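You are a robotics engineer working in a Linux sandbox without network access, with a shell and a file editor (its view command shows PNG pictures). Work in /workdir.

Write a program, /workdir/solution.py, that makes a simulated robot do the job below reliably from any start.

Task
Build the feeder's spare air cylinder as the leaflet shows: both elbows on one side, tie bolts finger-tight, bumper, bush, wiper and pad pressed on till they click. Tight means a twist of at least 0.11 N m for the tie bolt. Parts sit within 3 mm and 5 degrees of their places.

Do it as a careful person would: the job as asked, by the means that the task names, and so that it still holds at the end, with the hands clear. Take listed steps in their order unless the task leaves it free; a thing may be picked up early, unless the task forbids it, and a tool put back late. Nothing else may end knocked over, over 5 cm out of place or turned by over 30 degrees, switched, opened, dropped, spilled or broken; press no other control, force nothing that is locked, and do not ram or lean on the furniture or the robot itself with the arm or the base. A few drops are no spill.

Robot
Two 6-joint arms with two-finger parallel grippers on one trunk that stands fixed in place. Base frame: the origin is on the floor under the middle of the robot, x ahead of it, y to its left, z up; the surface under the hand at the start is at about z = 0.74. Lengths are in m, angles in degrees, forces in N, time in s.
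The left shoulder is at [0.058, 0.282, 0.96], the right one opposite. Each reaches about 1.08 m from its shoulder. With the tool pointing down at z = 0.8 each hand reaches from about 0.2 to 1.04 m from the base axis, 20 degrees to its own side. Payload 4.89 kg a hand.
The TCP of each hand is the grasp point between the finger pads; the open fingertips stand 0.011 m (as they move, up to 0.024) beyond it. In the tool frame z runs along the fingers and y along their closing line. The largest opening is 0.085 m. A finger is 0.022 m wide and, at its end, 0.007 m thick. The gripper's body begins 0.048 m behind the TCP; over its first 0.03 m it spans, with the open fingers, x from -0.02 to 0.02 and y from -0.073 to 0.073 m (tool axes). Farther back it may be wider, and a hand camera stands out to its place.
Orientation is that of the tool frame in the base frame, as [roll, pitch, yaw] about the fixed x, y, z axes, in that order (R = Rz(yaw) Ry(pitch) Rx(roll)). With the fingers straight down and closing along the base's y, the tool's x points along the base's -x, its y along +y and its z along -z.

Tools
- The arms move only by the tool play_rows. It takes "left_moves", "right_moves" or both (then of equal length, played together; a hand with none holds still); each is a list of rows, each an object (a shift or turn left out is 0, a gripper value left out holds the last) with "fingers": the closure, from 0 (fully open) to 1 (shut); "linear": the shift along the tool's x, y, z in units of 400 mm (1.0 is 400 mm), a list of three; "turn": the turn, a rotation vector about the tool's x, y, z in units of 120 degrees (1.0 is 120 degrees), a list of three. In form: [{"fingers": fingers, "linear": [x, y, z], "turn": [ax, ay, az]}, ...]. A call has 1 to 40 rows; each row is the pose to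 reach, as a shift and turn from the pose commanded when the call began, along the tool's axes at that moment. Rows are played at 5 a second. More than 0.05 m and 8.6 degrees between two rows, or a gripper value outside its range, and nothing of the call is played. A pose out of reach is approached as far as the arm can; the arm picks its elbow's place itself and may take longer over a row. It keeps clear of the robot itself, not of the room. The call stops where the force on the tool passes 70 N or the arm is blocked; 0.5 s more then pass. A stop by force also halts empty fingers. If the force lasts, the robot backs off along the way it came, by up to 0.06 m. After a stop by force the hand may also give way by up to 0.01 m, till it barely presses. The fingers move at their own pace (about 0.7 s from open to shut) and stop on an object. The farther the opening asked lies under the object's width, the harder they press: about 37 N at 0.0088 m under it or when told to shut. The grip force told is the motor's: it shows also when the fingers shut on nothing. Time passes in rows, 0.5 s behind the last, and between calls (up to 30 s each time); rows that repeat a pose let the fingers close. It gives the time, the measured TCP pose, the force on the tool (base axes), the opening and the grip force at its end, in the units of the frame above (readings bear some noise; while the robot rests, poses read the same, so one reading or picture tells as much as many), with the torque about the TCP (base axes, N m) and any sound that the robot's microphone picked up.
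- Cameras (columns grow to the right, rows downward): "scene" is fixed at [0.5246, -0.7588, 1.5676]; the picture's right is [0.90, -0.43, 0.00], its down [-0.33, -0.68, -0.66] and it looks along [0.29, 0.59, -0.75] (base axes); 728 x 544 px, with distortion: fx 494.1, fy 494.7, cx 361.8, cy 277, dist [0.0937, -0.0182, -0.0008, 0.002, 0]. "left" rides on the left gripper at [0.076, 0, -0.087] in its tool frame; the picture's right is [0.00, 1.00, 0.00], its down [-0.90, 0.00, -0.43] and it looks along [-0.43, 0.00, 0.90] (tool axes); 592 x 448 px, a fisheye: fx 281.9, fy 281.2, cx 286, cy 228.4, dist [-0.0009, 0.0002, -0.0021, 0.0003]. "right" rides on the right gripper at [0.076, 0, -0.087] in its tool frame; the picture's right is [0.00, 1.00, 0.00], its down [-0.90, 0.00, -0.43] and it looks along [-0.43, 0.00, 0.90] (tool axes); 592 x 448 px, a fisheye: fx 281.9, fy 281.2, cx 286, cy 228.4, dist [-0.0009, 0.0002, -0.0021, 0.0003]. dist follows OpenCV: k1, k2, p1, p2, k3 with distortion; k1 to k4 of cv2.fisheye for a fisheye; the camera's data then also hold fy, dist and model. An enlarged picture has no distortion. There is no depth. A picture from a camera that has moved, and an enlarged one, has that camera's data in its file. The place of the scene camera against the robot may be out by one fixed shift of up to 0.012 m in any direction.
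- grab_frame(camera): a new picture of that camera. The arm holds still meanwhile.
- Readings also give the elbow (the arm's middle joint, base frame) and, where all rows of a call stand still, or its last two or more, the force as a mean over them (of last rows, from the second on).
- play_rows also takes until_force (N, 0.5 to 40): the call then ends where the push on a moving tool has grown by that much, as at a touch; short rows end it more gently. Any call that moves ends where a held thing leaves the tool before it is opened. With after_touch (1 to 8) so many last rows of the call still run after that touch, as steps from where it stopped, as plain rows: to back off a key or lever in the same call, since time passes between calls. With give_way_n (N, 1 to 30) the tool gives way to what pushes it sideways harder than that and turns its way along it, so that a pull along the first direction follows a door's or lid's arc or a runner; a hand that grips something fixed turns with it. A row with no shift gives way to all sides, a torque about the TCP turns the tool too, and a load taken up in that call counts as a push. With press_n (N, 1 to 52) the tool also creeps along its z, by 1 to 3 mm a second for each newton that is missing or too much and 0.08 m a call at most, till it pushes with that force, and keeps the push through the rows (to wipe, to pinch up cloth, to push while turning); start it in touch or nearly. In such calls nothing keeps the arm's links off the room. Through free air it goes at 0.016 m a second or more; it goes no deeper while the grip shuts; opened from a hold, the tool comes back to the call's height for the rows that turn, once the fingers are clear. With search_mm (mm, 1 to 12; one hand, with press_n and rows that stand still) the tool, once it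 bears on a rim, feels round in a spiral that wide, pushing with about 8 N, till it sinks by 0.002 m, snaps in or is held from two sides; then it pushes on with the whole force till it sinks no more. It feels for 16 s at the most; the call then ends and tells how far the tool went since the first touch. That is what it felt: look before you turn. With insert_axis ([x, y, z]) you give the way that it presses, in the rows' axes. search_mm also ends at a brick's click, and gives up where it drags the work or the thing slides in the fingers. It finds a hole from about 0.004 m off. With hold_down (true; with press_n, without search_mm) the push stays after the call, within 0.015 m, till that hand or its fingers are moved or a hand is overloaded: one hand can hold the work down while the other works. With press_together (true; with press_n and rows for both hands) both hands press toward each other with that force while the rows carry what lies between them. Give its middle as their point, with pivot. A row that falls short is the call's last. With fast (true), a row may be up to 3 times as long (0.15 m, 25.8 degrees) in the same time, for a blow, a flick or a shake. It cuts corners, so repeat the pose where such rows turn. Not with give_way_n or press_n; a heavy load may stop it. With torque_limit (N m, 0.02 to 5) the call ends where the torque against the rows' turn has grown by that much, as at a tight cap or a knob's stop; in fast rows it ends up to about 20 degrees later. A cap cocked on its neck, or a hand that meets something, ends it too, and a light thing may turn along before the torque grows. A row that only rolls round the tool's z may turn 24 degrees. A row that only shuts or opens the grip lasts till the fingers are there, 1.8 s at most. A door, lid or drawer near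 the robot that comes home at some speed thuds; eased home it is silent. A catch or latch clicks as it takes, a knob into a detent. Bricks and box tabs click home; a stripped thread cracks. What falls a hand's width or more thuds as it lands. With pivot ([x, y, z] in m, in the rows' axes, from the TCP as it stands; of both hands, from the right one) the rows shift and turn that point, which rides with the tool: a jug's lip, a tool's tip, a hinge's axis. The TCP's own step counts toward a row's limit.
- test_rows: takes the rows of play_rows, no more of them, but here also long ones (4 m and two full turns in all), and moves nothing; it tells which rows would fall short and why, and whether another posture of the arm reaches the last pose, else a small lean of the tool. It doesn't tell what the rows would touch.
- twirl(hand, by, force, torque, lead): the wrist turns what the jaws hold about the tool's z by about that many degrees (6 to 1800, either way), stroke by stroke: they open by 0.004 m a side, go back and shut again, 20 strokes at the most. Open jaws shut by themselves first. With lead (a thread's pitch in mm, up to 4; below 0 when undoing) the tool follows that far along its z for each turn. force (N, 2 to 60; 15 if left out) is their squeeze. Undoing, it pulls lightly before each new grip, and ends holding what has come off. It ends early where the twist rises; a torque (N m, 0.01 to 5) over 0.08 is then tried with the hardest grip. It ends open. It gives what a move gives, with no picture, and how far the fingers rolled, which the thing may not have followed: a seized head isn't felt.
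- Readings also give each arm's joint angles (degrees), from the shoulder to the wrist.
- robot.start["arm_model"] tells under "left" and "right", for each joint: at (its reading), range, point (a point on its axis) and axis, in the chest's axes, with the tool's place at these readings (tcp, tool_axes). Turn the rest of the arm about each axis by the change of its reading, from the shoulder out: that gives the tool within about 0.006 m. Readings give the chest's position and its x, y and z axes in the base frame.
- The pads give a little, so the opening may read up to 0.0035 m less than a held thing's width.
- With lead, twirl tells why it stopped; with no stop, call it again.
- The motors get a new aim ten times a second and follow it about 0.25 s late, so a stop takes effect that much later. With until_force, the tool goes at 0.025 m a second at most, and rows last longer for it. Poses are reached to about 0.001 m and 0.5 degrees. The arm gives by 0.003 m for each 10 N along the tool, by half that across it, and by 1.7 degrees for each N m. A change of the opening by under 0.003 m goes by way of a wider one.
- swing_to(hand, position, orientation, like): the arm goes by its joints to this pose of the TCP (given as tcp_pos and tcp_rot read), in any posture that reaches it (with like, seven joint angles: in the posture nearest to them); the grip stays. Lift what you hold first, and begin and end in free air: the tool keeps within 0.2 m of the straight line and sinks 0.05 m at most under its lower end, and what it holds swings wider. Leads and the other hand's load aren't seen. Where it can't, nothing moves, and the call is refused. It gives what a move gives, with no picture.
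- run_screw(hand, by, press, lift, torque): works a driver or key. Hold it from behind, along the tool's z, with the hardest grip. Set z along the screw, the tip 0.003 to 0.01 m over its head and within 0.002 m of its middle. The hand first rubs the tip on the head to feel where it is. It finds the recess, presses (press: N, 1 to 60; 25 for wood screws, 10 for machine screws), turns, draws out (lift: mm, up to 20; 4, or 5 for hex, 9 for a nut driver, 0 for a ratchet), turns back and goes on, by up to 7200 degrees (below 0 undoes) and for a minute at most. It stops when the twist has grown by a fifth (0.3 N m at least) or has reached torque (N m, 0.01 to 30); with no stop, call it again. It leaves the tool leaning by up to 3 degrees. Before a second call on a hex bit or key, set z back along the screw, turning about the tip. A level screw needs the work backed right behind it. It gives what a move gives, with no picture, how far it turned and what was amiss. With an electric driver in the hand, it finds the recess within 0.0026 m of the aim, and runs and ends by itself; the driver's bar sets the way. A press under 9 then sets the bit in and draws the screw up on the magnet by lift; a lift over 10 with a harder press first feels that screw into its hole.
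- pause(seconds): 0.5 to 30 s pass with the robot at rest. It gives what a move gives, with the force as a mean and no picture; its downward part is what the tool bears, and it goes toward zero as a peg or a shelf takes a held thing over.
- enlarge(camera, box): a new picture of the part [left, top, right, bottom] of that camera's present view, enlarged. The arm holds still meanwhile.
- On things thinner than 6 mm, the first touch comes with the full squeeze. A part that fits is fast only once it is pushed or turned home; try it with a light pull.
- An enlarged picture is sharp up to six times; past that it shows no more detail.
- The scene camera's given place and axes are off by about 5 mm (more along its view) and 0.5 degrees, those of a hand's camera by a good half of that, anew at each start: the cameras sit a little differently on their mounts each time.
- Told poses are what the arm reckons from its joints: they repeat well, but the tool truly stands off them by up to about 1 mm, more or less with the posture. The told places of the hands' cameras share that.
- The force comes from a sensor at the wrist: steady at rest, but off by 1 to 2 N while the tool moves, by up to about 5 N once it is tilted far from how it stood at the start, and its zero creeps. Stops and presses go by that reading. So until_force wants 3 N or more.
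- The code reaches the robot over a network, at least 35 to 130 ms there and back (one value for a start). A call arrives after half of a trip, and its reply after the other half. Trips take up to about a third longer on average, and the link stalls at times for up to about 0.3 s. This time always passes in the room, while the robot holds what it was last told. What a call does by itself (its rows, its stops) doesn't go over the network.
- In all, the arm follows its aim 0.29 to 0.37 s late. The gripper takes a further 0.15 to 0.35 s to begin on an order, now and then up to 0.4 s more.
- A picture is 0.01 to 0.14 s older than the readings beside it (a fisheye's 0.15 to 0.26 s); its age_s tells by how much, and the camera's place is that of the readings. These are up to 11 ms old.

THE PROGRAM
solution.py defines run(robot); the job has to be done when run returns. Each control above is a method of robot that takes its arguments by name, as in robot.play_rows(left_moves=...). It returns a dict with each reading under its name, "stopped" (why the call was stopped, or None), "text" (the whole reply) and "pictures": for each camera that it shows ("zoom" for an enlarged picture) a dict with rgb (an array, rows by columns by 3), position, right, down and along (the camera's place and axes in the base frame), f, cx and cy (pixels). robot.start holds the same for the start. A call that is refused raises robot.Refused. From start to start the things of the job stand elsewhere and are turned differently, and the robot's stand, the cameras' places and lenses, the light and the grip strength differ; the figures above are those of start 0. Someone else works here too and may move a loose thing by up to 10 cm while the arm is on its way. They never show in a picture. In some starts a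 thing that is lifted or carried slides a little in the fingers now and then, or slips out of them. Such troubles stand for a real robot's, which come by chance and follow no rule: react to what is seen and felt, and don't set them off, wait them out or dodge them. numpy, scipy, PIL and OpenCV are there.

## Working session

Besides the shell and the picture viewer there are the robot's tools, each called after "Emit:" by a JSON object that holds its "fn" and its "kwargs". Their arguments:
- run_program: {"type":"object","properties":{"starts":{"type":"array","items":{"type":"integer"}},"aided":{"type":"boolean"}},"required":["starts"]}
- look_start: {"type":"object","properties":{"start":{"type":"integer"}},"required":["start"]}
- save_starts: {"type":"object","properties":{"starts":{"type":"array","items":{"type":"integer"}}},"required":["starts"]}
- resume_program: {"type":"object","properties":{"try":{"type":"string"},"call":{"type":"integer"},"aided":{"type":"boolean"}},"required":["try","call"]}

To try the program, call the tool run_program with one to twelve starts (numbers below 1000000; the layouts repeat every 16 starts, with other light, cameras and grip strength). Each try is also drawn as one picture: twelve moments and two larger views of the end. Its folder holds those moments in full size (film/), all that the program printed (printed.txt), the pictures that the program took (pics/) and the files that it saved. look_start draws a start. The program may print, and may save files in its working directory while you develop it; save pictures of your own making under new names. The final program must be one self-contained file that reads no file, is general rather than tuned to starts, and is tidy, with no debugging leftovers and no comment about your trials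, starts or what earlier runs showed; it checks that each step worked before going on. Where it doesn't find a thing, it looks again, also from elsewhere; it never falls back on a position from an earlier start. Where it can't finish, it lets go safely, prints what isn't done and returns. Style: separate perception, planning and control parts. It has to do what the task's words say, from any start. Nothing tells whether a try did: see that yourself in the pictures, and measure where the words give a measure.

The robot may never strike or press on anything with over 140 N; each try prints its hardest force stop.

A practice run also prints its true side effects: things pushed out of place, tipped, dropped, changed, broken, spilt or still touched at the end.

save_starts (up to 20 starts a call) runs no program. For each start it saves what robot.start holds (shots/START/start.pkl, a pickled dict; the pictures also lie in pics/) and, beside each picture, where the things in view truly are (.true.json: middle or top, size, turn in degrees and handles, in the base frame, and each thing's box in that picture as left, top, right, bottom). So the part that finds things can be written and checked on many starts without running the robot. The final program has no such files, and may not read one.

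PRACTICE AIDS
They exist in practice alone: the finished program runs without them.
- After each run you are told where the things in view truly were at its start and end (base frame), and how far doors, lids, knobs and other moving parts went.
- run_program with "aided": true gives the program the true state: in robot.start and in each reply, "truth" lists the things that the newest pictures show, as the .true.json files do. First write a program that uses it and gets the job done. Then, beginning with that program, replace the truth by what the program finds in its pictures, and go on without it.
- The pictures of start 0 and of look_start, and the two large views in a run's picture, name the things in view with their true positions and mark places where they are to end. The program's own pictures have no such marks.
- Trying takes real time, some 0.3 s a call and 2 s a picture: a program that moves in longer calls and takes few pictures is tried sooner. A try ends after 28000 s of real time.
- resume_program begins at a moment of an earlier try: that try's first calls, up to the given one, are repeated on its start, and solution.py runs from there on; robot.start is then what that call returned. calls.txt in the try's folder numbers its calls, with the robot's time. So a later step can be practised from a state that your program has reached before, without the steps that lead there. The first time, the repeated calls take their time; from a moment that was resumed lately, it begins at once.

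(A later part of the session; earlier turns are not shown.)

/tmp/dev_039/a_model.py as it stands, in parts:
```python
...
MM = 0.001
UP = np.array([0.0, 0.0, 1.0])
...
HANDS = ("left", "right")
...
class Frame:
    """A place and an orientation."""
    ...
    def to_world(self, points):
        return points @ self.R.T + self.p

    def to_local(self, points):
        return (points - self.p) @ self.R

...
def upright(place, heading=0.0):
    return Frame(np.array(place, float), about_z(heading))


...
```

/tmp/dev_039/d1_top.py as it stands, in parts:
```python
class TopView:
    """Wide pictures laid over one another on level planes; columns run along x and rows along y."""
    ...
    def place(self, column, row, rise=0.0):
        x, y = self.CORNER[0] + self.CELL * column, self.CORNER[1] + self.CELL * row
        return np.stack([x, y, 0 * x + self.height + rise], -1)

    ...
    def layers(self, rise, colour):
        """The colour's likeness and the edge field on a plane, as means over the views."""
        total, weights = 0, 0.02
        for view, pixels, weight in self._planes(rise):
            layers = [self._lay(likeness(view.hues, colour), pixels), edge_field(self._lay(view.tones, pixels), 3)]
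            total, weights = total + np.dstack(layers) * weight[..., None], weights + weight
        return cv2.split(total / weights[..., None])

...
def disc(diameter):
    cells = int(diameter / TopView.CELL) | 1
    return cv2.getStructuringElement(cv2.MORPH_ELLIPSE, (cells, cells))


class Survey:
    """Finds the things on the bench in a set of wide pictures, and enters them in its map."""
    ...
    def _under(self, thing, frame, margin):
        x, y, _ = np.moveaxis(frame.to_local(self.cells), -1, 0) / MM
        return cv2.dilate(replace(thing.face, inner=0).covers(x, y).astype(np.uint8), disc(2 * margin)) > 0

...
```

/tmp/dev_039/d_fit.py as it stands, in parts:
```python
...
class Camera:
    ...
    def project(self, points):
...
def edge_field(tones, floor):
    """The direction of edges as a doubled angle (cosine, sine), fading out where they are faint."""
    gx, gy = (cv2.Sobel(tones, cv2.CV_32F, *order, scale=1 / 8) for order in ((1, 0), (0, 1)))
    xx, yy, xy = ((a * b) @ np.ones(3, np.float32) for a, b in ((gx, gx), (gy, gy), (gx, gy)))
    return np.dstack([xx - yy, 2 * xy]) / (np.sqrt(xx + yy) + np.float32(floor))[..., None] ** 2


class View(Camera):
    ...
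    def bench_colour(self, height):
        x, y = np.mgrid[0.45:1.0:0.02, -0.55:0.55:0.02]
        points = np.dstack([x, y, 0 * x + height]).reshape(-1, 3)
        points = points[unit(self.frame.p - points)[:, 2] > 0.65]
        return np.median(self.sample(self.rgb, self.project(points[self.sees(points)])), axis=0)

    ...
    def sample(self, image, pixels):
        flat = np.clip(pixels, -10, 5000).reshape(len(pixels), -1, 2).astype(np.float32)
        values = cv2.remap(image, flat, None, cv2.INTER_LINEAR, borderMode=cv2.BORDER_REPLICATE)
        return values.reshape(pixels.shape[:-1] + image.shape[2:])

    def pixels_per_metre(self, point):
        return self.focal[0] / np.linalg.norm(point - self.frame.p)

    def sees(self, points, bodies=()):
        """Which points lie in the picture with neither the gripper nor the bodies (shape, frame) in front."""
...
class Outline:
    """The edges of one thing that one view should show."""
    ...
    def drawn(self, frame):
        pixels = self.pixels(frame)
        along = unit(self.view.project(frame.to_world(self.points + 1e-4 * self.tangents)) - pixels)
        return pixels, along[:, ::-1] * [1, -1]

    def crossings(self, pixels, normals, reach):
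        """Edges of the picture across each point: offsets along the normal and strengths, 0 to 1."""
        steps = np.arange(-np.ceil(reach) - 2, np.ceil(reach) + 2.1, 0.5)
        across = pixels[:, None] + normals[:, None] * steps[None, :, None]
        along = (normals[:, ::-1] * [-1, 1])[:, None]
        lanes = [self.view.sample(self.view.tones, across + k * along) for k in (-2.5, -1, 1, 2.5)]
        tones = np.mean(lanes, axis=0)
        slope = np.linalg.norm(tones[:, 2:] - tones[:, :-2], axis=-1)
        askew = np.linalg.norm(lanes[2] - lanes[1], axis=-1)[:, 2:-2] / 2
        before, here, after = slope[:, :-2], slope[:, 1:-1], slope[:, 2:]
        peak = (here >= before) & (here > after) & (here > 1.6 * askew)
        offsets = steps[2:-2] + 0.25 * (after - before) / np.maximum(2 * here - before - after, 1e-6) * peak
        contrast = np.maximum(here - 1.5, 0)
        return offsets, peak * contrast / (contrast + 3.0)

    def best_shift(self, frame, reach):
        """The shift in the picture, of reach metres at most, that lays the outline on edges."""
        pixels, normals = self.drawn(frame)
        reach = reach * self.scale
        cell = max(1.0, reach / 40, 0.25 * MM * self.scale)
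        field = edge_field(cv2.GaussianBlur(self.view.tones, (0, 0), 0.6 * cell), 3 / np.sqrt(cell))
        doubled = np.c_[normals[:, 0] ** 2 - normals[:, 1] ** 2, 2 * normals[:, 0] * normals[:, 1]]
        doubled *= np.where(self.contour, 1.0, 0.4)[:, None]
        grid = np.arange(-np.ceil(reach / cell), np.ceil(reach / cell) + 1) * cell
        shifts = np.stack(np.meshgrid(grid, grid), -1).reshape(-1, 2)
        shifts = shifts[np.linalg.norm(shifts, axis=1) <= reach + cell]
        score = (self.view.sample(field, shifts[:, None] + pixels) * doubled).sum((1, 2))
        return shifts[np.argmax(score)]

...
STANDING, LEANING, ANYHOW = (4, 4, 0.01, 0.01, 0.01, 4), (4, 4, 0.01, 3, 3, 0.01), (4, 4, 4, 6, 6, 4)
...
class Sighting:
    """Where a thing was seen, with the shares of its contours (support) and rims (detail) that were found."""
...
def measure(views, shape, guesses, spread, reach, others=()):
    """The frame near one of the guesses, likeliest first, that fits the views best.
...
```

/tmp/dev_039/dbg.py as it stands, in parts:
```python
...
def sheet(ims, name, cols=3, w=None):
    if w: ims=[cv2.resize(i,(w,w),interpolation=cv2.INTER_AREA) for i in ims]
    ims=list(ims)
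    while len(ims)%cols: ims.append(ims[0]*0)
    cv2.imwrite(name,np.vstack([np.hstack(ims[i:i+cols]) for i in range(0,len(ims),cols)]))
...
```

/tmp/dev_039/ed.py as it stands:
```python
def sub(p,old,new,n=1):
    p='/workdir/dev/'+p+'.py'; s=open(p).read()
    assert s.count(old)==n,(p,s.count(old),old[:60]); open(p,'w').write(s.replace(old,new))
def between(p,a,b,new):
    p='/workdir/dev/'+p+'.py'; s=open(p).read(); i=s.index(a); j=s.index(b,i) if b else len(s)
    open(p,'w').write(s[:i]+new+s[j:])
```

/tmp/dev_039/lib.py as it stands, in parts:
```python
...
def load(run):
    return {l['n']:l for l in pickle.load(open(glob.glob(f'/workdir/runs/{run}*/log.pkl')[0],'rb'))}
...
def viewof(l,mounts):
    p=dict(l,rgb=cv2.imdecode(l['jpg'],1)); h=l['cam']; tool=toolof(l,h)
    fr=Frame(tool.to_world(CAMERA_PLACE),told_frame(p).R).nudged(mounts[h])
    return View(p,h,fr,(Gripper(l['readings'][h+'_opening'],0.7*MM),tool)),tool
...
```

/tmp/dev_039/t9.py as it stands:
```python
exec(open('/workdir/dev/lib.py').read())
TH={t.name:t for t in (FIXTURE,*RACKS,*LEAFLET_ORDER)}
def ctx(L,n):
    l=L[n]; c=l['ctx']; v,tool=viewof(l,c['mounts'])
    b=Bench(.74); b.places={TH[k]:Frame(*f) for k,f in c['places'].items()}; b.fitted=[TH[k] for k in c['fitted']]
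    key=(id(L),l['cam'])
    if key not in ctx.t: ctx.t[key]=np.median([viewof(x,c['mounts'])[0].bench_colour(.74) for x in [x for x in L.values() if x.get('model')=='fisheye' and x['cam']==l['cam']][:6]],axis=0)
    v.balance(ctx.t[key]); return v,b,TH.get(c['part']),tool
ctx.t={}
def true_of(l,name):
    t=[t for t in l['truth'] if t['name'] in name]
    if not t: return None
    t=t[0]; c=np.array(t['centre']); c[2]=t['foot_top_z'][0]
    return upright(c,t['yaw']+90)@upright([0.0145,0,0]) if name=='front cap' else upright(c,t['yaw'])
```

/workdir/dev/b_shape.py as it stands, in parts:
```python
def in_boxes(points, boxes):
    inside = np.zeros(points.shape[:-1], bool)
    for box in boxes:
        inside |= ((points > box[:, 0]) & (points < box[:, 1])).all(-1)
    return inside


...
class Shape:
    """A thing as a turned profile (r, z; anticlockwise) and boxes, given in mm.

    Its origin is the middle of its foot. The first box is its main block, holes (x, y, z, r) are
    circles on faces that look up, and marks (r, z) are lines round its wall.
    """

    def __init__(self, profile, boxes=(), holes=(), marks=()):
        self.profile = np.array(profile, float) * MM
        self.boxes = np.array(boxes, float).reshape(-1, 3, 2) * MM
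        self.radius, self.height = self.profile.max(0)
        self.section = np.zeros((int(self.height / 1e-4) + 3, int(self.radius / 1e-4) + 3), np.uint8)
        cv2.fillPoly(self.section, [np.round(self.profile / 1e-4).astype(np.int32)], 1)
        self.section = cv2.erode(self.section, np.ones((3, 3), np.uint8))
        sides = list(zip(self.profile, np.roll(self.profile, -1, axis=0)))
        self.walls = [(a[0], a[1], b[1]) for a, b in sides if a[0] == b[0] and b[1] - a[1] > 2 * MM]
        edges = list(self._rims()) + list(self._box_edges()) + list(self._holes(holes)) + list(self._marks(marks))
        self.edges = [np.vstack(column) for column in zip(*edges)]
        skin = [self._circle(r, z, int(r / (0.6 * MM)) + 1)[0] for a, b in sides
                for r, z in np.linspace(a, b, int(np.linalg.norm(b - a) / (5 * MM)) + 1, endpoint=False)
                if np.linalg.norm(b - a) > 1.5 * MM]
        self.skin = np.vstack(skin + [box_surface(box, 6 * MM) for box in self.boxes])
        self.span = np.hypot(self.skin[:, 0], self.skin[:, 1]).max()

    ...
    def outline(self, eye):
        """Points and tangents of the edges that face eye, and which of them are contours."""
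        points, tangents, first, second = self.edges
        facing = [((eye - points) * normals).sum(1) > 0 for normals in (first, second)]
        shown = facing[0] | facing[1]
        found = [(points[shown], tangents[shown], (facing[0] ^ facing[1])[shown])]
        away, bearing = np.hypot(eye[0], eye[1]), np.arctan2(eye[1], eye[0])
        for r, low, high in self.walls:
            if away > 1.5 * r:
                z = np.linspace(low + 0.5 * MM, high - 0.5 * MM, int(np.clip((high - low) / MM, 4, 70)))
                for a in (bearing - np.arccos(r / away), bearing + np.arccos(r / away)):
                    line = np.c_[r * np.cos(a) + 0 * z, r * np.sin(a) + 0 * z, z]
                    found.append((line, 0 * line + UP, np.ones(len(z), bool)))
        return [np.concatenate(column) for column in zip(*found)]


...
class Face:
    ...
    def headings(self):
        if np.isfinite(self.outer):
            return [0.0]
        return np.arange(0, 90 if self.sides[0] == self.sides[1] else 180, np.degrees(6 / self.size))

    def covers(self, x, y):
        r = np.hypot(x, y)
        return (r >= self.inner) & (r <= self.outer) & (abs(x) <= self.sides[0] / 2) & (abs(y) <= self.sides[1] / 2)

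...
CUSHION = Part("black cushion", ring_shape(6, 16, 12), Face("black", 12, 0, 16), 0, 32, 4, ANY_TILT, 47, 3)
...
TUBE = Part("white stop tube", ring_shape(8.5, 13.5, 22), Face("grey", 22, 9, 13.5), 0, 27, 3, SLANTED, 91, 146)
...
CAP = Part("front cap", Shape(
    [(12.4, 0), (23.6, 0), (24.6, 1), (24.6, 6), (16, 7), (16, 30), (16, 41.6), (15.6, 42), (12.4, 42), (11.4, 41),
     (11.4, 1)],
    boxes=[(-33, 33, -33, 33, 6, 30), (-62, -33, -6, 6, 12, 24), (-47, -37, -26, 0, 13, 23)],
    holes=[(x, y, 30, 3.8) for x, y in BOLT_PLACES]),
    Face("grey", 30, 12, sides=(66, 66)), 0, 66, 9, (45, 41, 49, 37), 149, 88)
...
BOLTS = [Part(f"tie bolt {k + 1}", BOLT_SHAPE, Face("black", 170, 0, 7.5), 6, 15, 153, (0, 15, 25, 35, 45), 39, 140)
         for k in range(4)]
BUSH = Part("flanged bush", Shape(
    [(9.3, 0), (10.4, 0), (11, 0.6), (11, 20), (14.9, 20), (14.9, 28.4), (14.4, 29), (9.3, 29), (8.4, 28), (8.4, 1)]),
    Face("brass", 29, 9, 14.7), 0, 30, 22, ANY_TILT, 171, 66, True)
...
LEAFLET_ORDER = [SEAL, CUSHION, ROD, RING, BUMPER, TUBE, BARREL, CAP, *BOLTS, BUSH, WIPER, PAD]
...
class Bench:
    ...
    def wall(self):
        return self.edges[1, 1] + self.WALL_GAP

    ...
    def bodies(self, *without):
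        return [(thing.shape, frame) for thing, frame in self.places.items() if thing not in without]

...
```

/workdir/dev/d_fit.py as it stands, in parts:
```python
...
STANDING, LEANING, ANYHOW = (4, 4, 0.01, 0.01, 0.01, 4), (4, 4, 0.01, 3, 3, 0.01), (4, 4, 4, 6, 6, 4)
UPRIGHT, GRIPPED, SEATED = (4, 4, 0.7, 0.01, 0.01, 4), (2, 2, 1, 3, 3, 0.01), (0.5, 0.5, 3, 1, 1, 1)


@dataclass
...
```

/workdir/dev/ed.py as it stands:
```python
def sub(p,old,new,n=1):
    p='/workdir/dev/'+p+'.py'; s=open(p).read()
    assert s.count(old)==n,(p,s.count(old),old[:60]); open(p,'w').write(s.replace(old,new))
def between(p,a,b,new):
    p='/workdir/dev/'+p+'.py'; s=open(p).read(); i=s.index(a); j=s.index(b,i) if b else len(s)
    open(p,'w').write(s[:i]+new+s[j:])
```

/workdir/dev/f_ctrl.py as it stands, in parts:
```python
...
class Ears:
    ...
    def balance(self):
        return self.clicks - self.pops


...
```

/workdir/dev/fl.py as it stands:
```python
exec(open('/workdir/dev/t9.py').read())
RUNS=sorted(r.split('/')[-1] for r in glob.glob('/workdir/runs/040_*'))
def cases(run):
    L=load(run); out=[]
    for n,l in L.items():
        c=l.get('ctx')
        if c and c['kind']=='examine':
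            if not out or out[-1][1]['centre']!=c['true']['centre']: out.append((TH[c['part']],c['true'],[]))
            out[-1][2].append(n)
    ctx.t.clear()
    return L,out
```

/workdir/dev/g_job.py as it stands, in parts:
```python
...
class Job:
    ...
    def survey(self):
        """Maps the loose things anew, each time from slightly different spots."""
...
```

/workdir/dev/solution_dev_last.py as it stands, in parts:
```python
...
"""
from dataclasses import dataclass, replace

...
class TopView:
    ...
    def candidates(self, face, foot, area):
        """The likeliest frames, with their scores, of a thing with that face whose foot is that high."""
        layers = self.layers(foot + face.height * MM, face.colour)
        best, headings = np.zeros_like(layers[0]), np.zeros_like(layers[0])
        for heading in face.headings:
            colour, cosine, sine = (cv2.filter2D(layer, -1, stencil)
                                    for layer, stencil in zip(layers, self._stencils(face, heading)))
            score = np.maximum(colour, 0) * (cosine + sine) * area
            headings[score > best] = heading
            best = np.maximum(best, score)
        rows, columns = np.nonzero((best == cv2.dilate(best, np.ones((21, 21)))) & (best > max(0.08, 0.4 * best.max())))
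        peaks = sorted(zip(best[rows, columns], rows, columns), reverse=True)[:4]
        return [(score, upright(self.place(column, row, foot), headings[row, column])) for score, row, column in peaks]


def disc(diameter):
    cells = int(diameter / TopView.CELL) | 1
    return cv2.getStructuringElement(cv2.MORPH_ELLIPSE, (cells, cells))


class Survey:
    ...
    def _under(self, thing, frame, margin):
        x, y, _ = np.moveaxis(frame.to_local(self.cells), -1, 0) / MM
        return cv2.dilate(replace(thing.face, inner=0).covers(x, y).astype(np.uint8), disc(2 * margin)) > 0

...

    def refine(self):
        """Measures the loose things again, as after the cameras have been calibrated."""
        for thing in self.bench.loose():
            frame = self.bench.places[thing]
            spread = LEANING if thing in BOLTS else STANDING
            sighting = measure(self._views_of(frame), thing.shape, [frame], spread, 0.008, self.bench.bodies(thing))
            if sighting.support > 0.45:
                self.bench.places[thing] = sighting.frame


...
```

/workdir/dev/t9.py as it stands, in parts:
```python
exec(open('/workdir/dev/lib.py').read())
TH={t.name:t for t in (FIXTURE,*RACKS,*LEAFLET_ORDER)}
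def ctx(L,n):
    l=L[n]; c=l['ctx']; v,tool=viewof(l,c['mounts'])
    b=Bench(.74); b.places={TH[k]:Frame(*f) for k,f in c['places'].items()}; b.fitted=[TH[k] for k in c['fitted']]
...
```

View /workdir/pics/m.png

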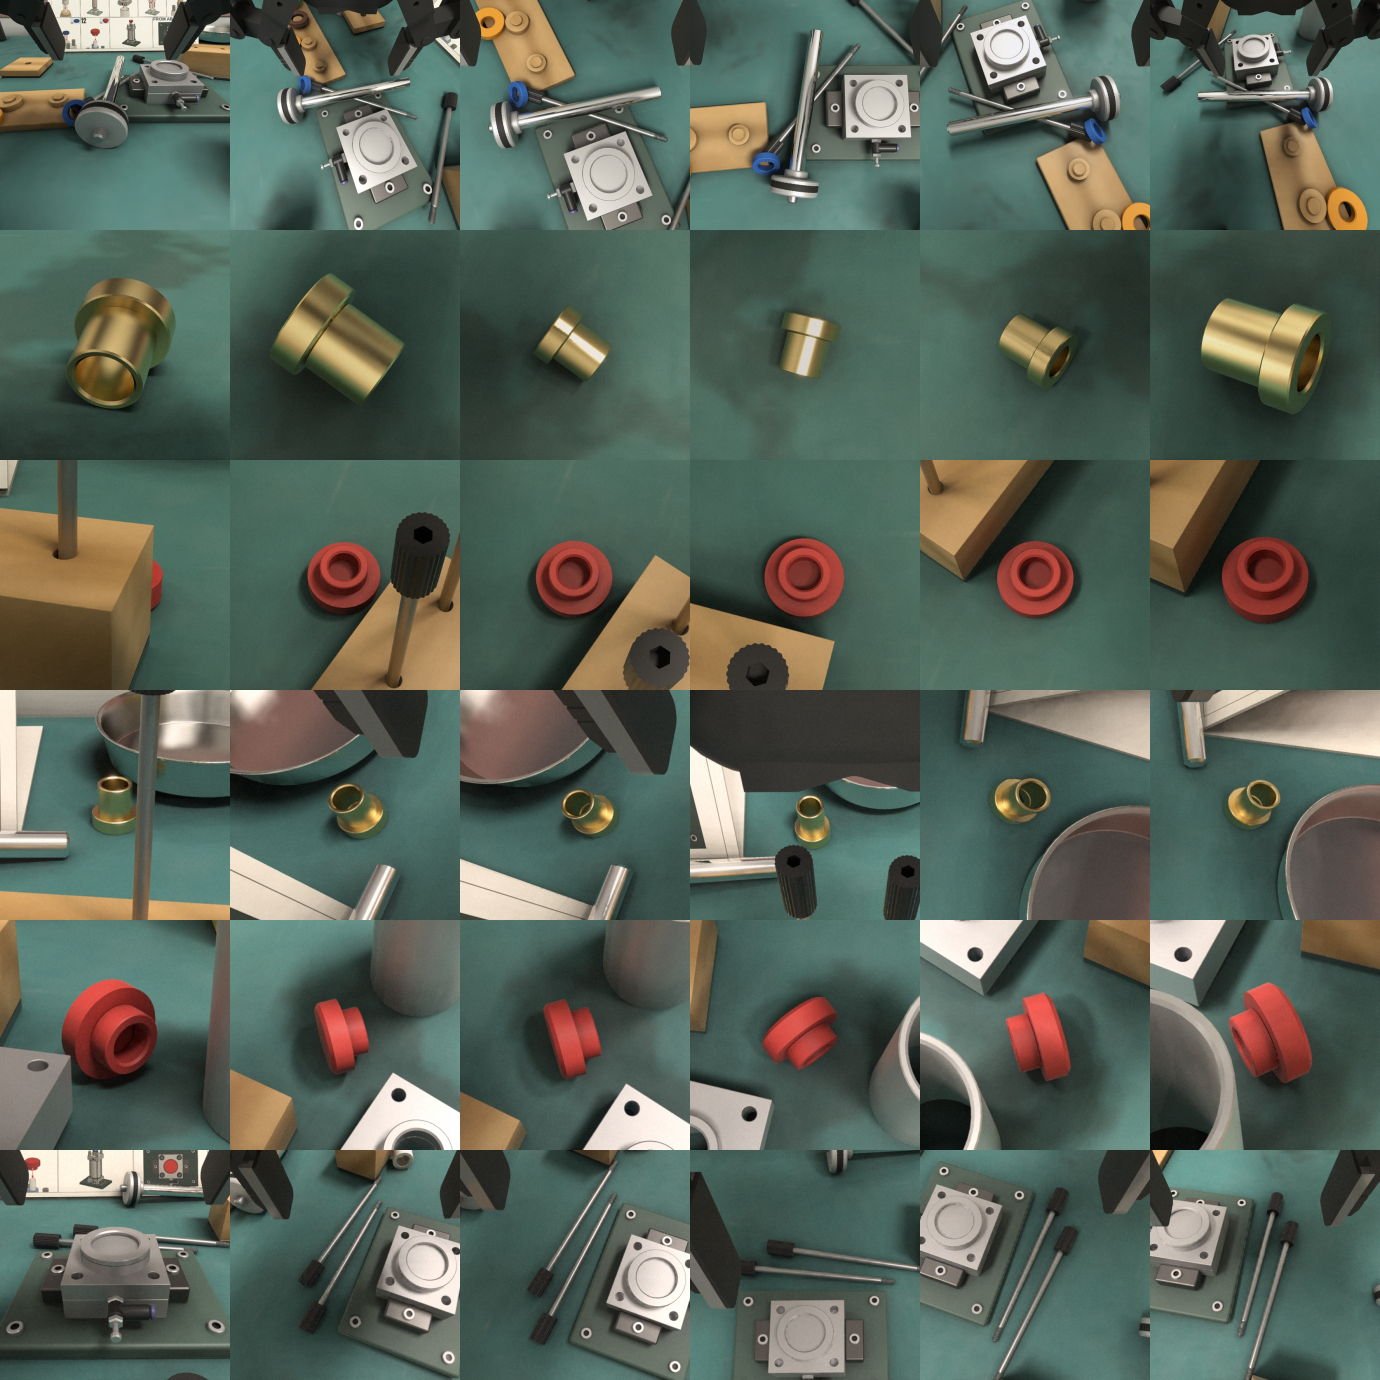

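```bash
cd /workdir/dev && export OMP_NUM_THREADS=1; python3 - <<'E'
exec(open('/workdir/dev/ed.py').read())
sub('b_shape','''        self.radius, self.height = self.profile.max(0)
''','''        self.radius, self.height = self.profile.max(0)
        widest = self.profile[self.profile[:, 0] > 0.6 * self.radius, 1]
        self.heart = (widest.min() + widest.max()) / 2 * UP
        self.bulk = np.hypot(self.radius, np.ptp(widest) / 2)
''')
sub('b_shape','''    circles on faces that look up, and marks (r, z) are lines round its wall.
''','''    circles on faces that look up, and marks (r, z) are lines round its wall. Its stout portion lies
    within bulk of the point heart.
''')
sub('d1_top','''        rows, columns = np.nonzero((best == cv2.dilate(best, np.ones((21, 21)))) & (best > max(0.08, 0.4 * best.max())))
        peaks = sorted(zip(best[rows, columns], rows, columns), reverse=True)[:4]
        return [(score, upright(self.place(column, row, foot), headings[row, column])) for score, row, column in peaks]
''','''        return [(score, upright(self.place(column, row, foot), headings[row, column])) for score, row, column in peaks(best)]

    def new_patches(self, earlier, part):
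        """The places on the bench that show the part's colour and did not in the earlier view, clearest first."""
        rise, blur = part.shape.radius, 0.4 * part.shape.bulk / self.CELL
        now, then = (cv2.GaussianBlur(top.layers(rise, part.face.colour)[0], (0, 0), blur) for top in (self, earlier))
        bench = np.outer(*(np.ptp(np.cumsum(self.bare, axis), axis) > 100 for axis in (1, 0)))
        return [self.place(column, row, rise) for _, row, column in peaks((now - cv2.dilate(then, disc(0.01))) * bench)]


def peaks(scores):
    """The highest peaks of a picture of scores, as (score, row, column)."""
    rows, columns = np.nonzero((scores == cv2.dilate(scores, np.ones((21, 21)))) & (scores > max(0.08, 0.4 * scores.max())))
    return sorted(zip(scores[rows, columns], rows, columns), reverse=True)[:4]
''')
sub('d1_top','np.ptp(np.cumsum(self.bare, axis), axis) > 100','self.bare.sum(axis) > 100')
E
cat >> fl.py <<'E'
def tops(L,mounts):
    ns=[n for n in L if L[n].get('model')=='fisheye']
    out=[]
    for sel in (ns[:6],ns[-6:]):
        V=[viewof(L[n],mounts)[0] for n in sel]
        teal={h:np.median([viewof(L[n],mounts)[0].bench_colour(.74) for n in ns[:6] if L[n]['cam']==h],axis=0) for h in HANDS}
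        for v in V: v.balance(teal[v.hand])
        out.append(TopView(V,.74))
    return out
E
cat > f1.py <<'E'
exec(open('/workdir/dev/fl.py').read())
for run in RUNS:
    L,C=cases(run)
    if not C: continue
    a,b=tops(L,L[C[0][2][0]]['ctx']['mounts']); out=[]
    for part,t,ns in C:
        S=b.new_patches(a,part); off=abs(part.shape.heart[2]-part.shape.height/2)*np.sin(np.radians(t['tilt']))
        d=[abs(np.linalg.norm((s-t['centre'])[:2])-off)*1000 for s in S]
        k=[i for i,x in enumerate(d) if x<18]
        out.append(f"{part.name.split()[-1 if 'bolt' not in part.name else 1]}{t['tilt']}:"+(f"#{k[0]}/{len(S)} {d[k[0]]:.0f}" if k else f"MISS/{len(S)}"))
    print(run[-2:],' | '.join(out))
E
python3 f1.py
```

```text
16 barrel90:MISS/1 | bush180:#0/4 8 | wiper0:#0/1 9 | bolt88:#3/4 2 | bolt88:#1/4 1
17 cushion0:#0/4 4 | ring0:#0/2 16 | tube90:MISS/4 | barrel90:#0/3 6 | pad90:MISS/2 | bolt88:#1/4 3 | bolt88:#2/4 0
19 cushion90:MISS/4 | tube90:#3/4 6 | barrel90:#0/2 7 | bumper35:#0/2 7 | bush180:#0/4 6 | wiper35:MISS/1 | pad90:#0/1 3 | bolt88:#2/4 1 | bolt107:MISS/4
20 cushion0:#3/4 12 | tube0:#2/4 7 | bush79:#0/3 3 | bolt90:#0/4 1
21 cushion0:MISS/4 | rod88:#2/4 2 | tube180:#3/4 4 | bumper0:#0/2 10 | bush79:#0/4 4 | wiper125:#0/1 6 | pad180:#0/1 1 | bolt89:#2/4 13 | bolt93:#1/4 2
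22 rod96:#1/4 0 | tube0:#1/4 7 | bush79:#0/4 4 | wiper180:#0/1 2 | bolt94:#0/4 1 | bolt88:#0/4 13
23 cushion0:#0/4 3 | rod96:#2/4 8 | tube90:#0/4 3 | bush180:#0/1 9 | pad90:#0/1 0 | bolt88:#2/4 2 | bolt88:#1/4 1
24 cushion180:#0/4 7 | rod113:MISS/4 | tube180:#1/4 4 | bumper0:#0/4 8 | bush79:#0/4 2 | bolt88:#1/4 0 | bolt88:#3/4 1
25 cushion180:#0/4 0 | rod96:#0/4 2 | tube180:#0/4 9 | bumper160:#0/3 8 | bush0:#0/3 2 | wiper90:#1/2 3 | pad0:#0/1 14 | bolt23:MISS/4
26 tube90:#1/4 3 | barrel90:#0/2 9 | bumper24:MISS/3 | bush180:#0/4 8 | pad180:#0/1 11 | bolt96:#2/4 1 | bolt99:#0/4 1
31 cushion0:#0/4 4 | tube180:#0/4 7 | bush79:#1/4 6 | wiper0:#0/1 9 | bolt88:#1/4 2 | bolt77:MISS/4
```

```bash
cd /workdir/dev && export OMP_NUM_THREADS=1; rm -f ../pics/m.png; python3 - <<'E'
exec(open('/workdir/dev/fl.py').read())
ims=[]
for run,parts in (('040_start19',(CUSHION,TUBE)),('039_start58',(BOLTS[0],BUSH))):
    L,C=cases(run); m=[l['ctx']['mounts'] for l in L.values() if 'ctx' in l][-1]
    a,b=tops(L,m)
    for part in parts:
        rise, blur = part.shape.radius, 0.4 * part.shape.bulk / a.CELL
        now, then = (cv2.GaussianBlur(top.layers(rise, part.face.colour)[0], (0, 0), blur) for top in (b,a))
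        im=np.dstack([then,now,now])*400; im=np.clip(im,0,255).astype(np.uint8).copy()
        for k,s in enumerate(b.new_patches(a,part)):
            q=((s[:2]-a.CORNER)/a.CELL).astype(int); cv2.circle(im,tuple(q),14,(0,0,255),1); cv2.putText(im,str(k),tuple(q+12),0,.6,(0,0,255))
        ims.append(im[40:720])
sheet(ims,'/workdir/pics/m.png',4)
E
```

```text
(no output)
```

View /workdir/pics/m.png

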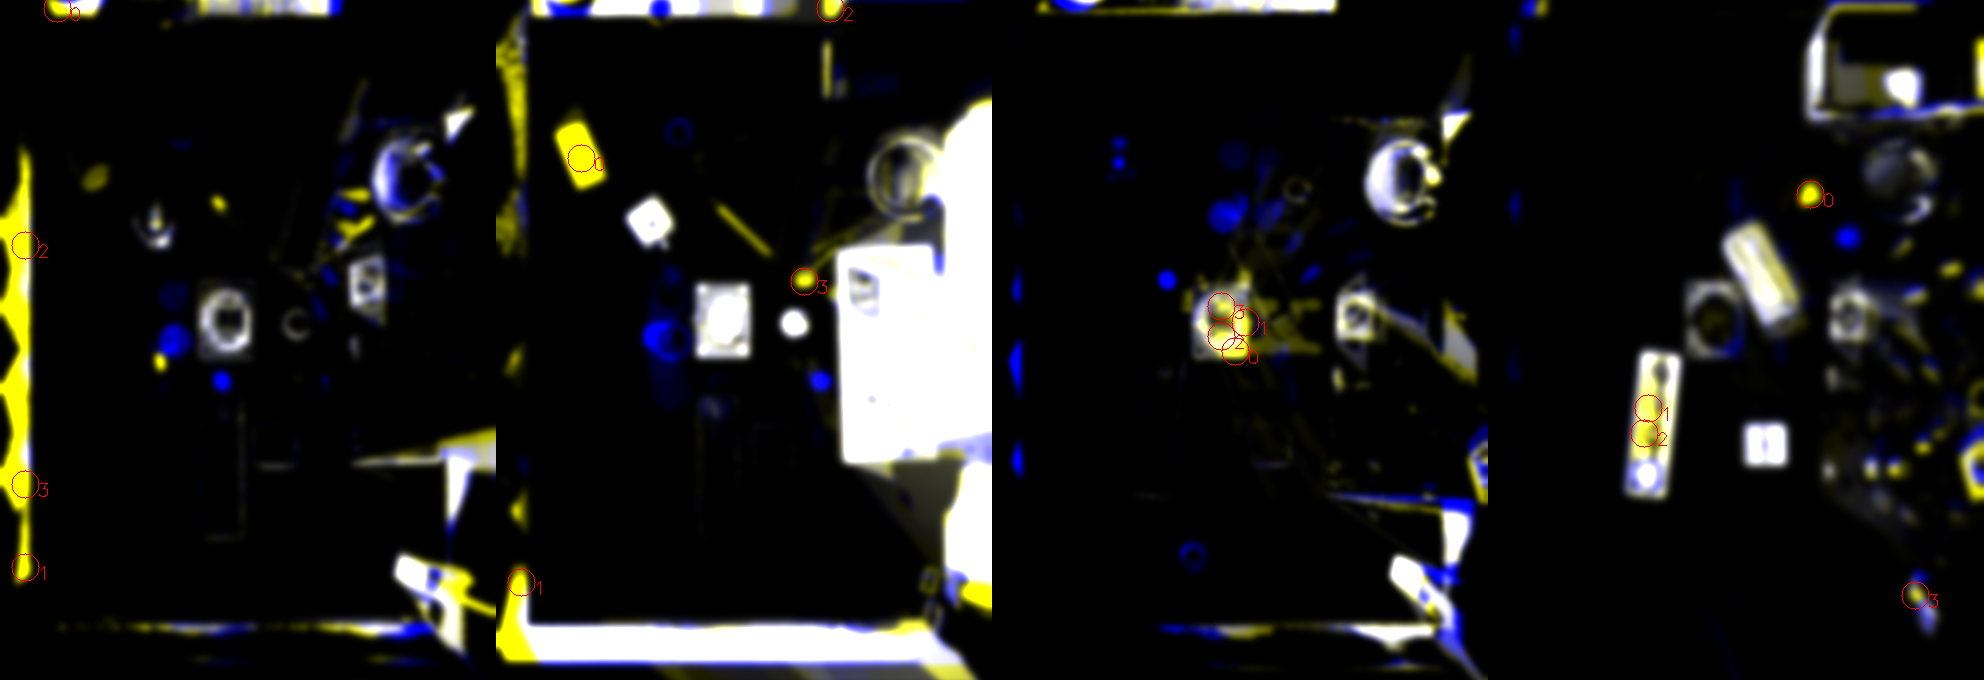

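```bash
cd /workdir/dev && export OMP_NUM_THREADS=1; python3 - <<'E'
exec(open('/workdir/dev/ed.py').read())
between('d1_top','''        return [(score, upright(self.place(column, row, foot), headings[row, column])) for score, row, column in peaks(best)]''','def disc(','''        return [(score, upright(self.place(column, row, foot), headings[row, column]))
                for score, row, column in peaks(best, 0.4 * best.max())[:4]]


def peaks(scores, least=0.0):
    """The peaks of a picture of scores as (score, row, column), highest first."""
    rows, columns = np.nonzero((scores == cv2.dilate(scores, np.ones((21, 21)))) & (scores > max(least, 0.08)))
    return sorted(zip(scores[rows, columns], rows, columns), reverse=True)


''')
sub('d1_top','''    def refine(self):''','''    def new_patches(self, earlier, part):
        """The places that show the part's colour and did not in an earlier survey, clearest first."""
        rise, blur = part.shape.radius, 0.4 * part.shape.bulk / TopView.CELL
        now, then = (cv2.GaussianBlur(survey.top.layers(rise, part.face.colour)[0], (0, 0), blur) for survey in (self, earlier))
        scores = (now - cv2.dilate(then, disc(0.01))) * (0.6 + 0.4 * cv2.blur(earlier.top.bare * 1.0, (9, 9)))
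        scores *= in_boxes(self.cells[..., :2], [self.bench.edges + [0.015, -0.015]])
        for thing, frame in self.bench.places.items():
            if isinstance(thing, Part) and thing is not part:
                scores[self._under(thing, frame, 0.012 if thing in self.bench.fitted else 0.002)] = 0
        return [self.top.place(column, row, rise) for _, row, column in peaks(scores)[:6]]

    def refine(self):''')
sub('d1_top','''        x, y, _ = np.moveaxis(frame.to_local(self.cells), -1, 0) / MM
        return cv2.dilate(replace(thing.face, inner=0).covers(x, y).astype(np.uint8), disc(2 * margin)) > 0''','''        cover = np.zeros(self.cells.shape[:2], np.uint8)
        skin = (frame.to_world(thing.shape.skin)[:, :2] - TopView.CORNER) / TopView.CELL
        cv2.fillConvexPoly(cover, cv2.convexHull(skin.round().astype(np.int32)), 1)
        return cv2.dilate(cover, disc(2 * margin)) > 0''')
E
cat >> fl.py <<'E'
def surveys(run,L,n):
    c=L[n]['ctx']; a,b=tops(L,c['mounts']); M=pickle.load(open(f'/workdir/runs/{run}/map.pkl','rb'))
    B=ctx(L,n)[1]; B.edges=M['edges']
    return Survey(a.views,B),Survey(b.views,B)
def short(part): return part.name.split()[-1 if 'bolt' not in part.name else 1]
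E
sed -i "s/a,b=tops(L,L\[C\[0\]\[2\]\[0\]\]\['ctx'\]\['mounts'\])/a,b=surveys(run,L,C[0][2][0])/" f1.py; python3 f1.py
```

```text
16 barrel90:MISS/2 | bush180:#0/6 8 | wiper0:#0/1 10 | bolt88:#1/6 2 | bolt88:#0/6 1
17 cushion0:#0/6 4 | ring0:MISS/3 | tube90:MISS/6 | barrel90:#0/6 6 | pad90:#0/1 13 | bolt88:#0/6 3 | bolt88:#1/6 0
19 cushion90:#0/6 0 | tube90:#1/6 6 | barrel90:#0/6 7 | bumper35:#0/5 7 | bush180:#0/6 6 | wiper35:MISS/0 | pad90:#0/1 10 | bolt88:#0/6 1 | bolt107:#1/6 3
20 cushion0:#1/6 12 | tube0:#0/6 7 | bush79:#0/6 3 | bolt90:#0/6 1
21 cushion0:MISS/6 | rod88:#0/6 2 | tube180:#1/6 4 | bumper0:#0/4 14 | bush79:#0/6 4 | wiper125:#0/1 8 | pad180:#0/1 1 | bolt89:#1/6 13 | bolt93:#0/6 2
22 rod96:#0/6 0 | tube0:#0/6 7 | bush79:#0/6 4 | wiper180:#0/4 2 | bolt94:#0/6 1 | bolt88:#0/6 13
23 cushion0:#0/6 3 | rod96:#0/6 6 | tube90:#0/6 3 | bush180:#0/6 9 | pad90:#0/1 0 | bolt88:#1/6 2 | bolt88:#0/6 1
24 cushion180:#0/6 7 | rod113:MISS/6 | tube180:#0/6 4 | bumper0:#0/3 8 | bush79:#0/6 2 | bolt88:#1/6 5 | bolt88:#0/6 1
25 cushion180:#0/6 0 | rod96:#0/6 2 | tube180:#0/6 9 | bumper160:#0/3 10 | bush0:#0/6 2 | wiper90:#1/2 3 | pad0:#0/1 14 | bolt23:MISS/6
26 tube90:#1/6 3 | barrel90:#0/6 9 | bumper24:MISS/4 | bush180:#0/6 8 | pad180:#0/1 15 | bolt96:#0/6 1 | bolt99:#1/6 4
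31 cushion0:#0/6 4 | tube180:#0/6 7 | bush79:#0/6 5 | wiper0:#0/2 9 | bolt88:#0/6 2 | bolt77:MISS/6
```

```bash
cd /workdir/dev && export OMP_NUM_THREADS=1; cat >> d_fit.py <<'E'


def attitudes(part):
    """Turns that cover all the ways in which a fallen part may lie."""
    if part is CAP:
        angles = [(heading, lean, spin) for heading in range(0, 360, 15) for lean in (0, 90, 180)
                  for spin in range(0, 360 if lean == 90 else 1, 90)]
    else:
        angles = [(heading, lean, 0) for lean in range(0, 91 if part.shape.reversible else 181, 15)
                  for heading in np.linspace(0, 360, int(24 * np.sin(np.radians(lean))) + 1, endpoint=False)]
    return Rotation.from_euler("ZYZ", angles, degrees=True).as_matrix()


def rough_fits(views, part, spot, others):
    """Frames near the spot at which the stout portion of the part matches the views, best first."""
    shape, turns = part.shape, attitudes(part)
    cell, reach = shape.bulk / 14, 0.012 + 0.4 * shape.bulk
    hearts = spot + np.moveaxis(np.mgrid[-reach:reach:cell, -reach:reach:cell, -shape.radius:0.025:cell], 0, -1)
    scores = np.zeros((len(turns), *hearts.shape[:3]), np.float32)
    for view in views:
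        shrink = 1 / (cell * view.pixels_per_metre(spot))
        tones = cv2.resize(view.tones, None, fx=2 * shrink, fy=2 * shrink, interpolation=cv2.INTER_AREA)
        field = cv2.split(cv2.pyrDown(edge_field(tones, 3)))
        places = view.project(hearts) * shrink
        weight = view.sees(hearts[::5, ::5, ::5].reshape(-1, 3), others).mean()
        for turn, score in zip(turns, scores):
            frame = Frame(spot - turn @ shape.heart, turn)
            outline = Outline(view, shape, frame)
            pixels, normals = outline.drawn(frame)
            near = np.linalg.norm(outline.points - shape.heart, axis=1) < shape.bulk + 0.015
            offsets = np.round((pixels[near] - view.project(spot)) * shrink).astype(int)
            half = np.abs(offsets).max(initial=1)
            stencil = np.zeros((2 * half + 1, 2 * half + 1, 2), np.float32)
            np.add.at(stencil, tuple(offsets.T[::-1] + half), outline.doubled(normals)[near] / (near.sum() + 30))
            score += weight * view.sample(sum(map(cv2.filter2D, field, (-1, -1), cv2.split(stencil))), places)
    scores = scores.reshape(len(turns), -1)
    return [Frame(hearts.reshape(-1, 3)[scores[k].argmax()] - turns[k] @ shape.heart, turns[k])
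            for k in np.argsort(-scores.max(1))[:5]]
E
python3 - <<'E'
exec(open('/workdir/dev/ed.py').read())
sub('d_fit','''        doubled = np.c_[normals[:, 0] ** 2 - normals[:, 1] ** 2, 2 * normals[:, 0] * normals[:, 1]]
        doubled *= np.where(self.contour, 1.0, 0.4)[:, None]
''','')
sub('d_fit','shifts[:, None] + pixels) * doubled)','shifts[:, None] + pixels) * self.doubled(normals))')
sub('d_fit','''    def crossings(self''','''    def doubled(self, normals):
        """The normals as doubled angles, with more weight on the contours."""
        x, y = normals.T
        return np.c_[x * x - y * y, 2 * x * y] * np.where(self.contour, 1.0, 0.4)[:, None]

    def crossings(self''')
sub('b_shape','''        self.section = np.zeros(''','''        self.reversible = sorted(profile) == sorted((r, round(self.height / MM - z, 3)) for r, z in profile)
        self.section = np.zeros(''')
E
cat > f2.py <<'E'
exec(open('/workdir/dev/fl.py').read())
print([p.name for p in LEAFLET_ORDER if p.shape.reversible])
sel=sys.argv[1:]
for run in RUNS:
    if run[-2:] not in sel: continue
    L,C=cases(run)
    if not C: continue
    a,b=surveys(run,L,C[0][2][0])
    for part,t,ns in C:
        S=b.new_patches(a,part); off=abs(part.shape.heart[2]-part.shape.height/2)*np.sin(np.radians(t['tilt']))
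        S=sorted(S,key=lambda s:abs(np.linalg.norm((s-t['centre'])[:2])-off))
        S=[s for s in S if abs(np.linalg.norm((s-t['centre'])[:2])-off)<.018] or ([np.r_[t['centre'][:2],.74+part.shape.radius]+[.006,.005,0]] if off<.02 else [])
        if not S: print(run[-2:],short(part),t['tilt'],'no spot'); continue
        V=[ctx(L,n)[0] for n in ns]; others=b.bench.bodies(part,*[c[0] for c in C]); t0=time.time()
        G=rough_fits(V,part,S[0],others); t1=time.time(); out=[]
        for g in G:
            s=measure(V,part.shape,[g],ANYHOW,0.002,others)
            out.append(f"{g.lean:.0f}>{s.frame.lean:.0f} e{np.linalg.norm(s.frame.to_world(part.shape.height/2*UP)-t['centre'])*1000:.0f} {s.support:.2f}/{s.detail:.2f}")
        print(run[-2:],short(part),t['tilt'],' | '.join(out),f'{t1-t0:.0f}+{time.time()-t1:.0f}s',flush=True)
E
(python3 f2.py 21 > /tmp/a.txt 2>&1 &  python3 f2.py 19 > /tmp/b.txt 2>&1; wait); cat /tmp/a.txt /tmp/b.txt
```

```text
['green seal', 'black cushion', 'brown sensing ring', 'orange bumper', 'white stop tube', 'barrel', 'blue wiper']
21 cushion 0 30>33 e17 0.29/0.24 | 45>51 e13 0.25/0.22 | 0>3 e14 0.34/0.26 | 15>13 e11 0.33/0.27 | 15>16 e12 0.32/0.28 4+1s
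21 rod 88 90>89 e7 0.45/0.44 | 90>91 e11 0.43/0.39 | 90>91 e153 0.47/0.69 | 105>104 e24 0.45/0.34 | 75>77 e18 0.42/0.35 18+4s
21 tube 180 0>0 e1 0.90/0.79 | 15>0 e1 0.90/0.80 | 15>2 e1 0.60/0.69 | 15>6 e1 0.57/0.52 | 15>6 e0 0.46/0.46 5+2s
21 bumper 0 0>0 e1 0.79/0.81 | 15>0 e1 0.80/0.81 | 15>0 e1 0.80/0.82 | 15>12 e3 0.53/0.40 | 15>0 e1 0.79/0.81 5+2s
21 bush 79 75>79 e1 0.82/0.65 | 90>79 e1 0.80/0.64 | 135>136 e3 0.34/0.28 | 135>134 e4 0.32/0.25 | 105>100 e1 0.44/0.29 10+2s
21 wiper 125 60>55 e1 0.83/0.82 | 45>55 e1 0.85/0.83 | 60>55 e1 0.85/0.82 | 45>55 e1 0.83/0.81 | 75>70 e3 0.39/0.31 5+2s
21 pad 180 180>179 e1 0.86/0.89 | 165>179 e1 0.85/0.89 | 15>1 e8 0.96/0.65 | 30>28 e8 0.60/0.44 | 165>166 e2 0.52/0.40 10+2s
21 bolt 89 120>120 e37 0.33/0.15 | 135>135 e118 0.31/0.14 | 105>105 e34 0.41/0.20 | 105>104 e36 0.29/0.12 | 120>119 e28 0.32/0.11 16+2s
21 bolt 93 90>90 e5 0.42/0.32 | 105>104 e13 0.31/0.22 | 90>88 e145 0.47/0.66 | 75>78 e21 0.39/0.19 | 120>120 e41 0.28/0.21 16+2s
['green seal', 'black cushion', 'brown sensing ring', 'orange bumper', 'white stop tube', 'barrel', 'blue wiper']
19 cushion 90 90>90 e1 0.83/0.69 | 90>90 e1 0.87/0.73 | 90>90 e1 0.87/0.73 | 75>82 e2 0.50/0.42 | 75>90 e1 0.87/0.74 4+2s
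19 tube 90 90>90 e1 0.85/0.69 | 90>90 e1 0.85/0.69 | 90>88 e1 0.40/0.38 | 90>90 e1 0.82/0.69 | 90>92 e5 0.39/0.33 5+2s
19 barrel 90 90>90 e1 0.96/0.80 | 90>90 e7 0.36/0.26 | 90>90 e2 0.36/0.34 | 75>80 e1 0.41/0.19 | 75>77 e4 0.31/0.18 8+3s
19 bumper 35 30>35 e1 0.89/0.83 | 30>35 e1 0.89/0.82 | 15>11 e1 0.28/0.27 | 15>34 e1 0.66/0.64 | 0>5 e0 0.31/0.25 5+2s
19 bush 180 180>179 e0 0.66/0.62 | 165>170 e3 0.41/0.40 | 165>171 e2 0.40/0.40 | 165>170 e2 0.31/0.37 | 165>167 e4 0.36/0.35 10+3s
19 wiper 35 30>35 e1 0.42/0.34 | 45>40 e2 0.25/0.22 | 15>13 e1 0.24/0.17 | 0>2 e2 0.22/0.17 | 15>15 e2 0.22/0.17 5+2s
19 pad 90 90>90 e1 0.73/0.71 | 75>90 e1 0.74/0.71 | 90>90 e1 0.73/0.70 | 60>54 e3 0.36/0.25 | 45>44 e3 0.34/0.22 9+2s
19 bolt 88 105>103 e14 0.36/0.22 | 75>76 e16 0.38/0.27 | 90>90 e6 0.34/0.22 | 90>90 e7 0.39/0.34 | 90>91 e144 0.57/0.65 15+2s
19 bolt 107 105>105 e4 0.46/0.39 | 120>119 e13 0.40/0.28 | 90>91 e28 0.44/0.31 | 75>73 e144 0.50/0.55 | 105>105 e16 0.33/0.23 19+3s
```

```bash
cd /workdir/dev && export OMP_NUM_THREADS=1; python3 - <<'E'
exec(open('/workdir/dev/ed.py').read())
sub('a_model','from dataclasses import','from copy import copy\nfrom dataclasses import')
sub('b_shape','''        return [np.concatenate(column) for column in zip(*found)]
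''','''        columns = [np.concatenate(column) for column in zip(*found)]
        return [column[np.linalg.norm(columns[0] - self.heart, axis=1) < self.extent] for column in columns]

    def portion(self, beyond):
        """The same shape with no edges but those of its stout portion and that far beyond it."""
        portion = copy(self)
        portion.extent = self.bulk + beyond
        return portion
''')
sub('b_shape','''        self.bulk = np.hypot(self.radius, np.ptp(widest) / 2)
''','''        self.bulk, self.extent = np.hypot(self.radius, np.ptp(widest) / 2), np.inf
''')
between('d_fit','def rough_fits(',None,'''def rough_fits(views, part, spot, others):
    """Frames near the spot at which the stout portion of the part matches the views, best first."""
    shape, turns = part.shape.portion(0.015), attitudes(part)
    cell, reach = shape.bulk / 14, 0.012 + 0.4 * shape.bulk
    hearts = spot + np.moveaxis(np.mgrid[-reach:reach:cell, -reach:reach:cell, -shape.radius:0.025:cell], 0, -1)
    scores = np.zeros((len(turns), *hearts.shape[:3]), np.float32)
    for view in views:
        shrink = 1 / (cell * view.pixels_per_metre(spot))
        tones = cv2.resize(view.tones, None, fx=2 * shrink, fy=2 * shrink, interpolation=cv2.INTER_AREA)
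        field = cv2.split(cv2.pyrDown(edge_field(tones, 3)))
        places = view.project(hearts) * shrink
        weight = view.sees(hearts[::5, ::5, ::5].reshape(-1, 3), others).mean()
        for turn, score in zip(turns, scores):
            frame = Frame(spot - turn @ shape.heart, turn)
            outline = Outline(view, shape, frame)
            pixels, normals = outline.drawn(frame)
            offsets = np.round((pixels - view.project(spot)) * shrink).astype(int)
            half = np.abs(offsets).max(initial=1)
            stencil = np.zeros((2 * half + 1, 2 * half + 1, 2), np.float32)
            np.add.at(stencil, tuple(offsets.T[::-1] + half), outline.doubled(normals) / (len(outline) + 30))
            score += weight * view.sample(sum(map(cv2.filter2D, field, (-1, -1), cv2.split(stencil))), places)
    scores = scores.reshape(len(turns), -1)
    return [Frame(hearts.reshape(-1, 3)[scores[k].argmax()] - turns[k] @ shape.heart, turns[k])
            for k in np.argsort(-scores.max(1))[:6]]


def measure_fallen(views, part, spot, bench):
    """How the part lies near the spot, whichever way up it is."""
    others, sightings = bench.bodies(part), [Sighting(upright(spot), 0.0)]
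    for frame in rough_fits(views, part, spot, others):
        for beyond in (0.015, 0.02, 0.06, 1.0):
            sighting = measure(views, part.shape.portion(beyond), [frame], FALLEN, 0.002, others)
            frame = sighting.frame
        if frame.to_world(part.shape.skin)[:, 2].min() > bench.height - 3 * MM:
            sightings.append(sighting)
    return max(sightings, key=lambda sighting: sighting.score)
''')
sub('d_fit','''(0.5, 0.5, 3, 1, 1, 1)
''','''(0.5, 0.5, 3, 1, 1, 1)
FALLEN = (20, 20, 4, 10, 10, 4)
''')
sub('f2','''        G=rough_fits(V,part,S[0],others); t1=time.time(); out=[]
        for g in G:
            s=measure(V,part.shape,[g],ANYHOW,0.002,others)
            out.append(f"{g.lean:.0f}>{s.frame.lean:.0f} e{np.linalg.norm(s.frame.to_world(part.shape.height/2*UP)-t['centre'])*1000:.0f} {s.support:.2f}/{s.detail:.2f}")
        print(run[-2:],short(part),t['tilt'],' | '.join(out),f'{t1-t0:.0f}+{time.time()-t1:.0f}s',flush=True)''','''        B=copy(b.bench); B.places={k:f for k,f in B.places.items() if k in BOLTS or k not in [c[0] for c in C]}
        s=measure_fallen(V,part,S[0],B)
        print(run[-2:],short(part),t['tilt'],f">{s.frame.lean:.0f} e{np.linalg.norm(s.frame.to_world(part.shape.height/2*UP)-t['centre'])*1000:.0f} {s.support:.2f}/{s.detail:.2f}",f'{time.time()-t0:.0f}s',end=' | ',flush=True)
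    print()''')
sub('f2',"print([p.name for p in LEAFLET_ORDER if p.shape.reversible])\n","")
E
(python3 f2.py 21 22 23 24 25 > /tmp/a.txt 2>&1 &  python3 f2.py 16 17 19 20 26 31 > /tmp/b.txt 2>&1 &) ; sleep 420; cat /tmp/a.txt; echo; cat /tmp/b.txt
```

```text
21 cushion 0 >0 e1 0.85/0.81 12s | 21 rod 88 >89 e1 0.83/0.81 33s | 21 tube 180 >0 e1 0.90/0.80 15s | 21 bumper 0 >0 e1 0.80/0.82 14s | 21 bush 79 >79 e1 0.82/0.66 21s | 21 wiper 125 >55 e1 0.85/0.83 14s | 21 pad 180 >179 e1 0.86/0.89 20s | 21 bolt 89 >108 e35 0.40/0.17 22s | 21 bolt 93 >93 e2 0.67/0.57 23s | 
22 rod 96 >96 e1 0.82/0.76 38s | 22 tube 0 >0 e1 0.86/0.75 18s | 22 bush 79 >79 e1 0.79/0.72 23s | 22 wiper 180 >0 e0 0.81/0.78 15s | 22 bolt 94 >93 e1 0.67/0.50 22s | 22 bolt 88 >87 e3 0.67/0.56 21s | 
23 cushion 0 >0 e1 0.80/0.76 14s | 23 rod 96 >44 e73 0.32/0.24 29s | 23 tube 90 >90 e1 0.93/0.82 14s | 23 bush 180 >180 e1 0.79/0.74 23s | 
16 barrel 90 >90 e1 0.94/0.87 24s | 16 bush 180 >180 e0 0.80/0.71 24s | 16 wiper 0 >0 e0 0.83/0.78 14s | 16 bolt 88 >88 e0 0.74/0.62 15s | 16 bolt 88 >88 e1 0.60/0.44 23s | 
17 cushion 0 >0 e0 0.82/0.83 15s | 17 ring 0 >0 e0 0.87/0.83 18s | 17 tube 90 >90 e1 0.79/0.60 13s | 17 barrel 90 >90 e1 0.92/0.74 26s | 17 pad 90 >89 e1 0.56/0.52 19s | 17 bolt 88 >88 e1 0.69/0.55 22s | 17 bolt 88 >88 e2 0.61/0.49 25s | 
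19 cushion 90 >90 e1 0.87/0.73 13s | 19 tube 90 >90 e1 0.86/0.70 15s | 19 barrel 90 >90 e1 0.96/0.81 23s | 19 bumper 35 >35 e1 0.89/0.84 16s | 19 bush 180 >179 e0 0.68/0.62 22s | 19 wiper 35 >35 e1 0.42/0.33 14s | 19 pad 90 >90 e1 0.74/0.72 19s | 19 bolt 88 >92 e144 0.57/0.64 21s | 19 bolt 107 >107 e0 0.75/0.49 24s | 
```

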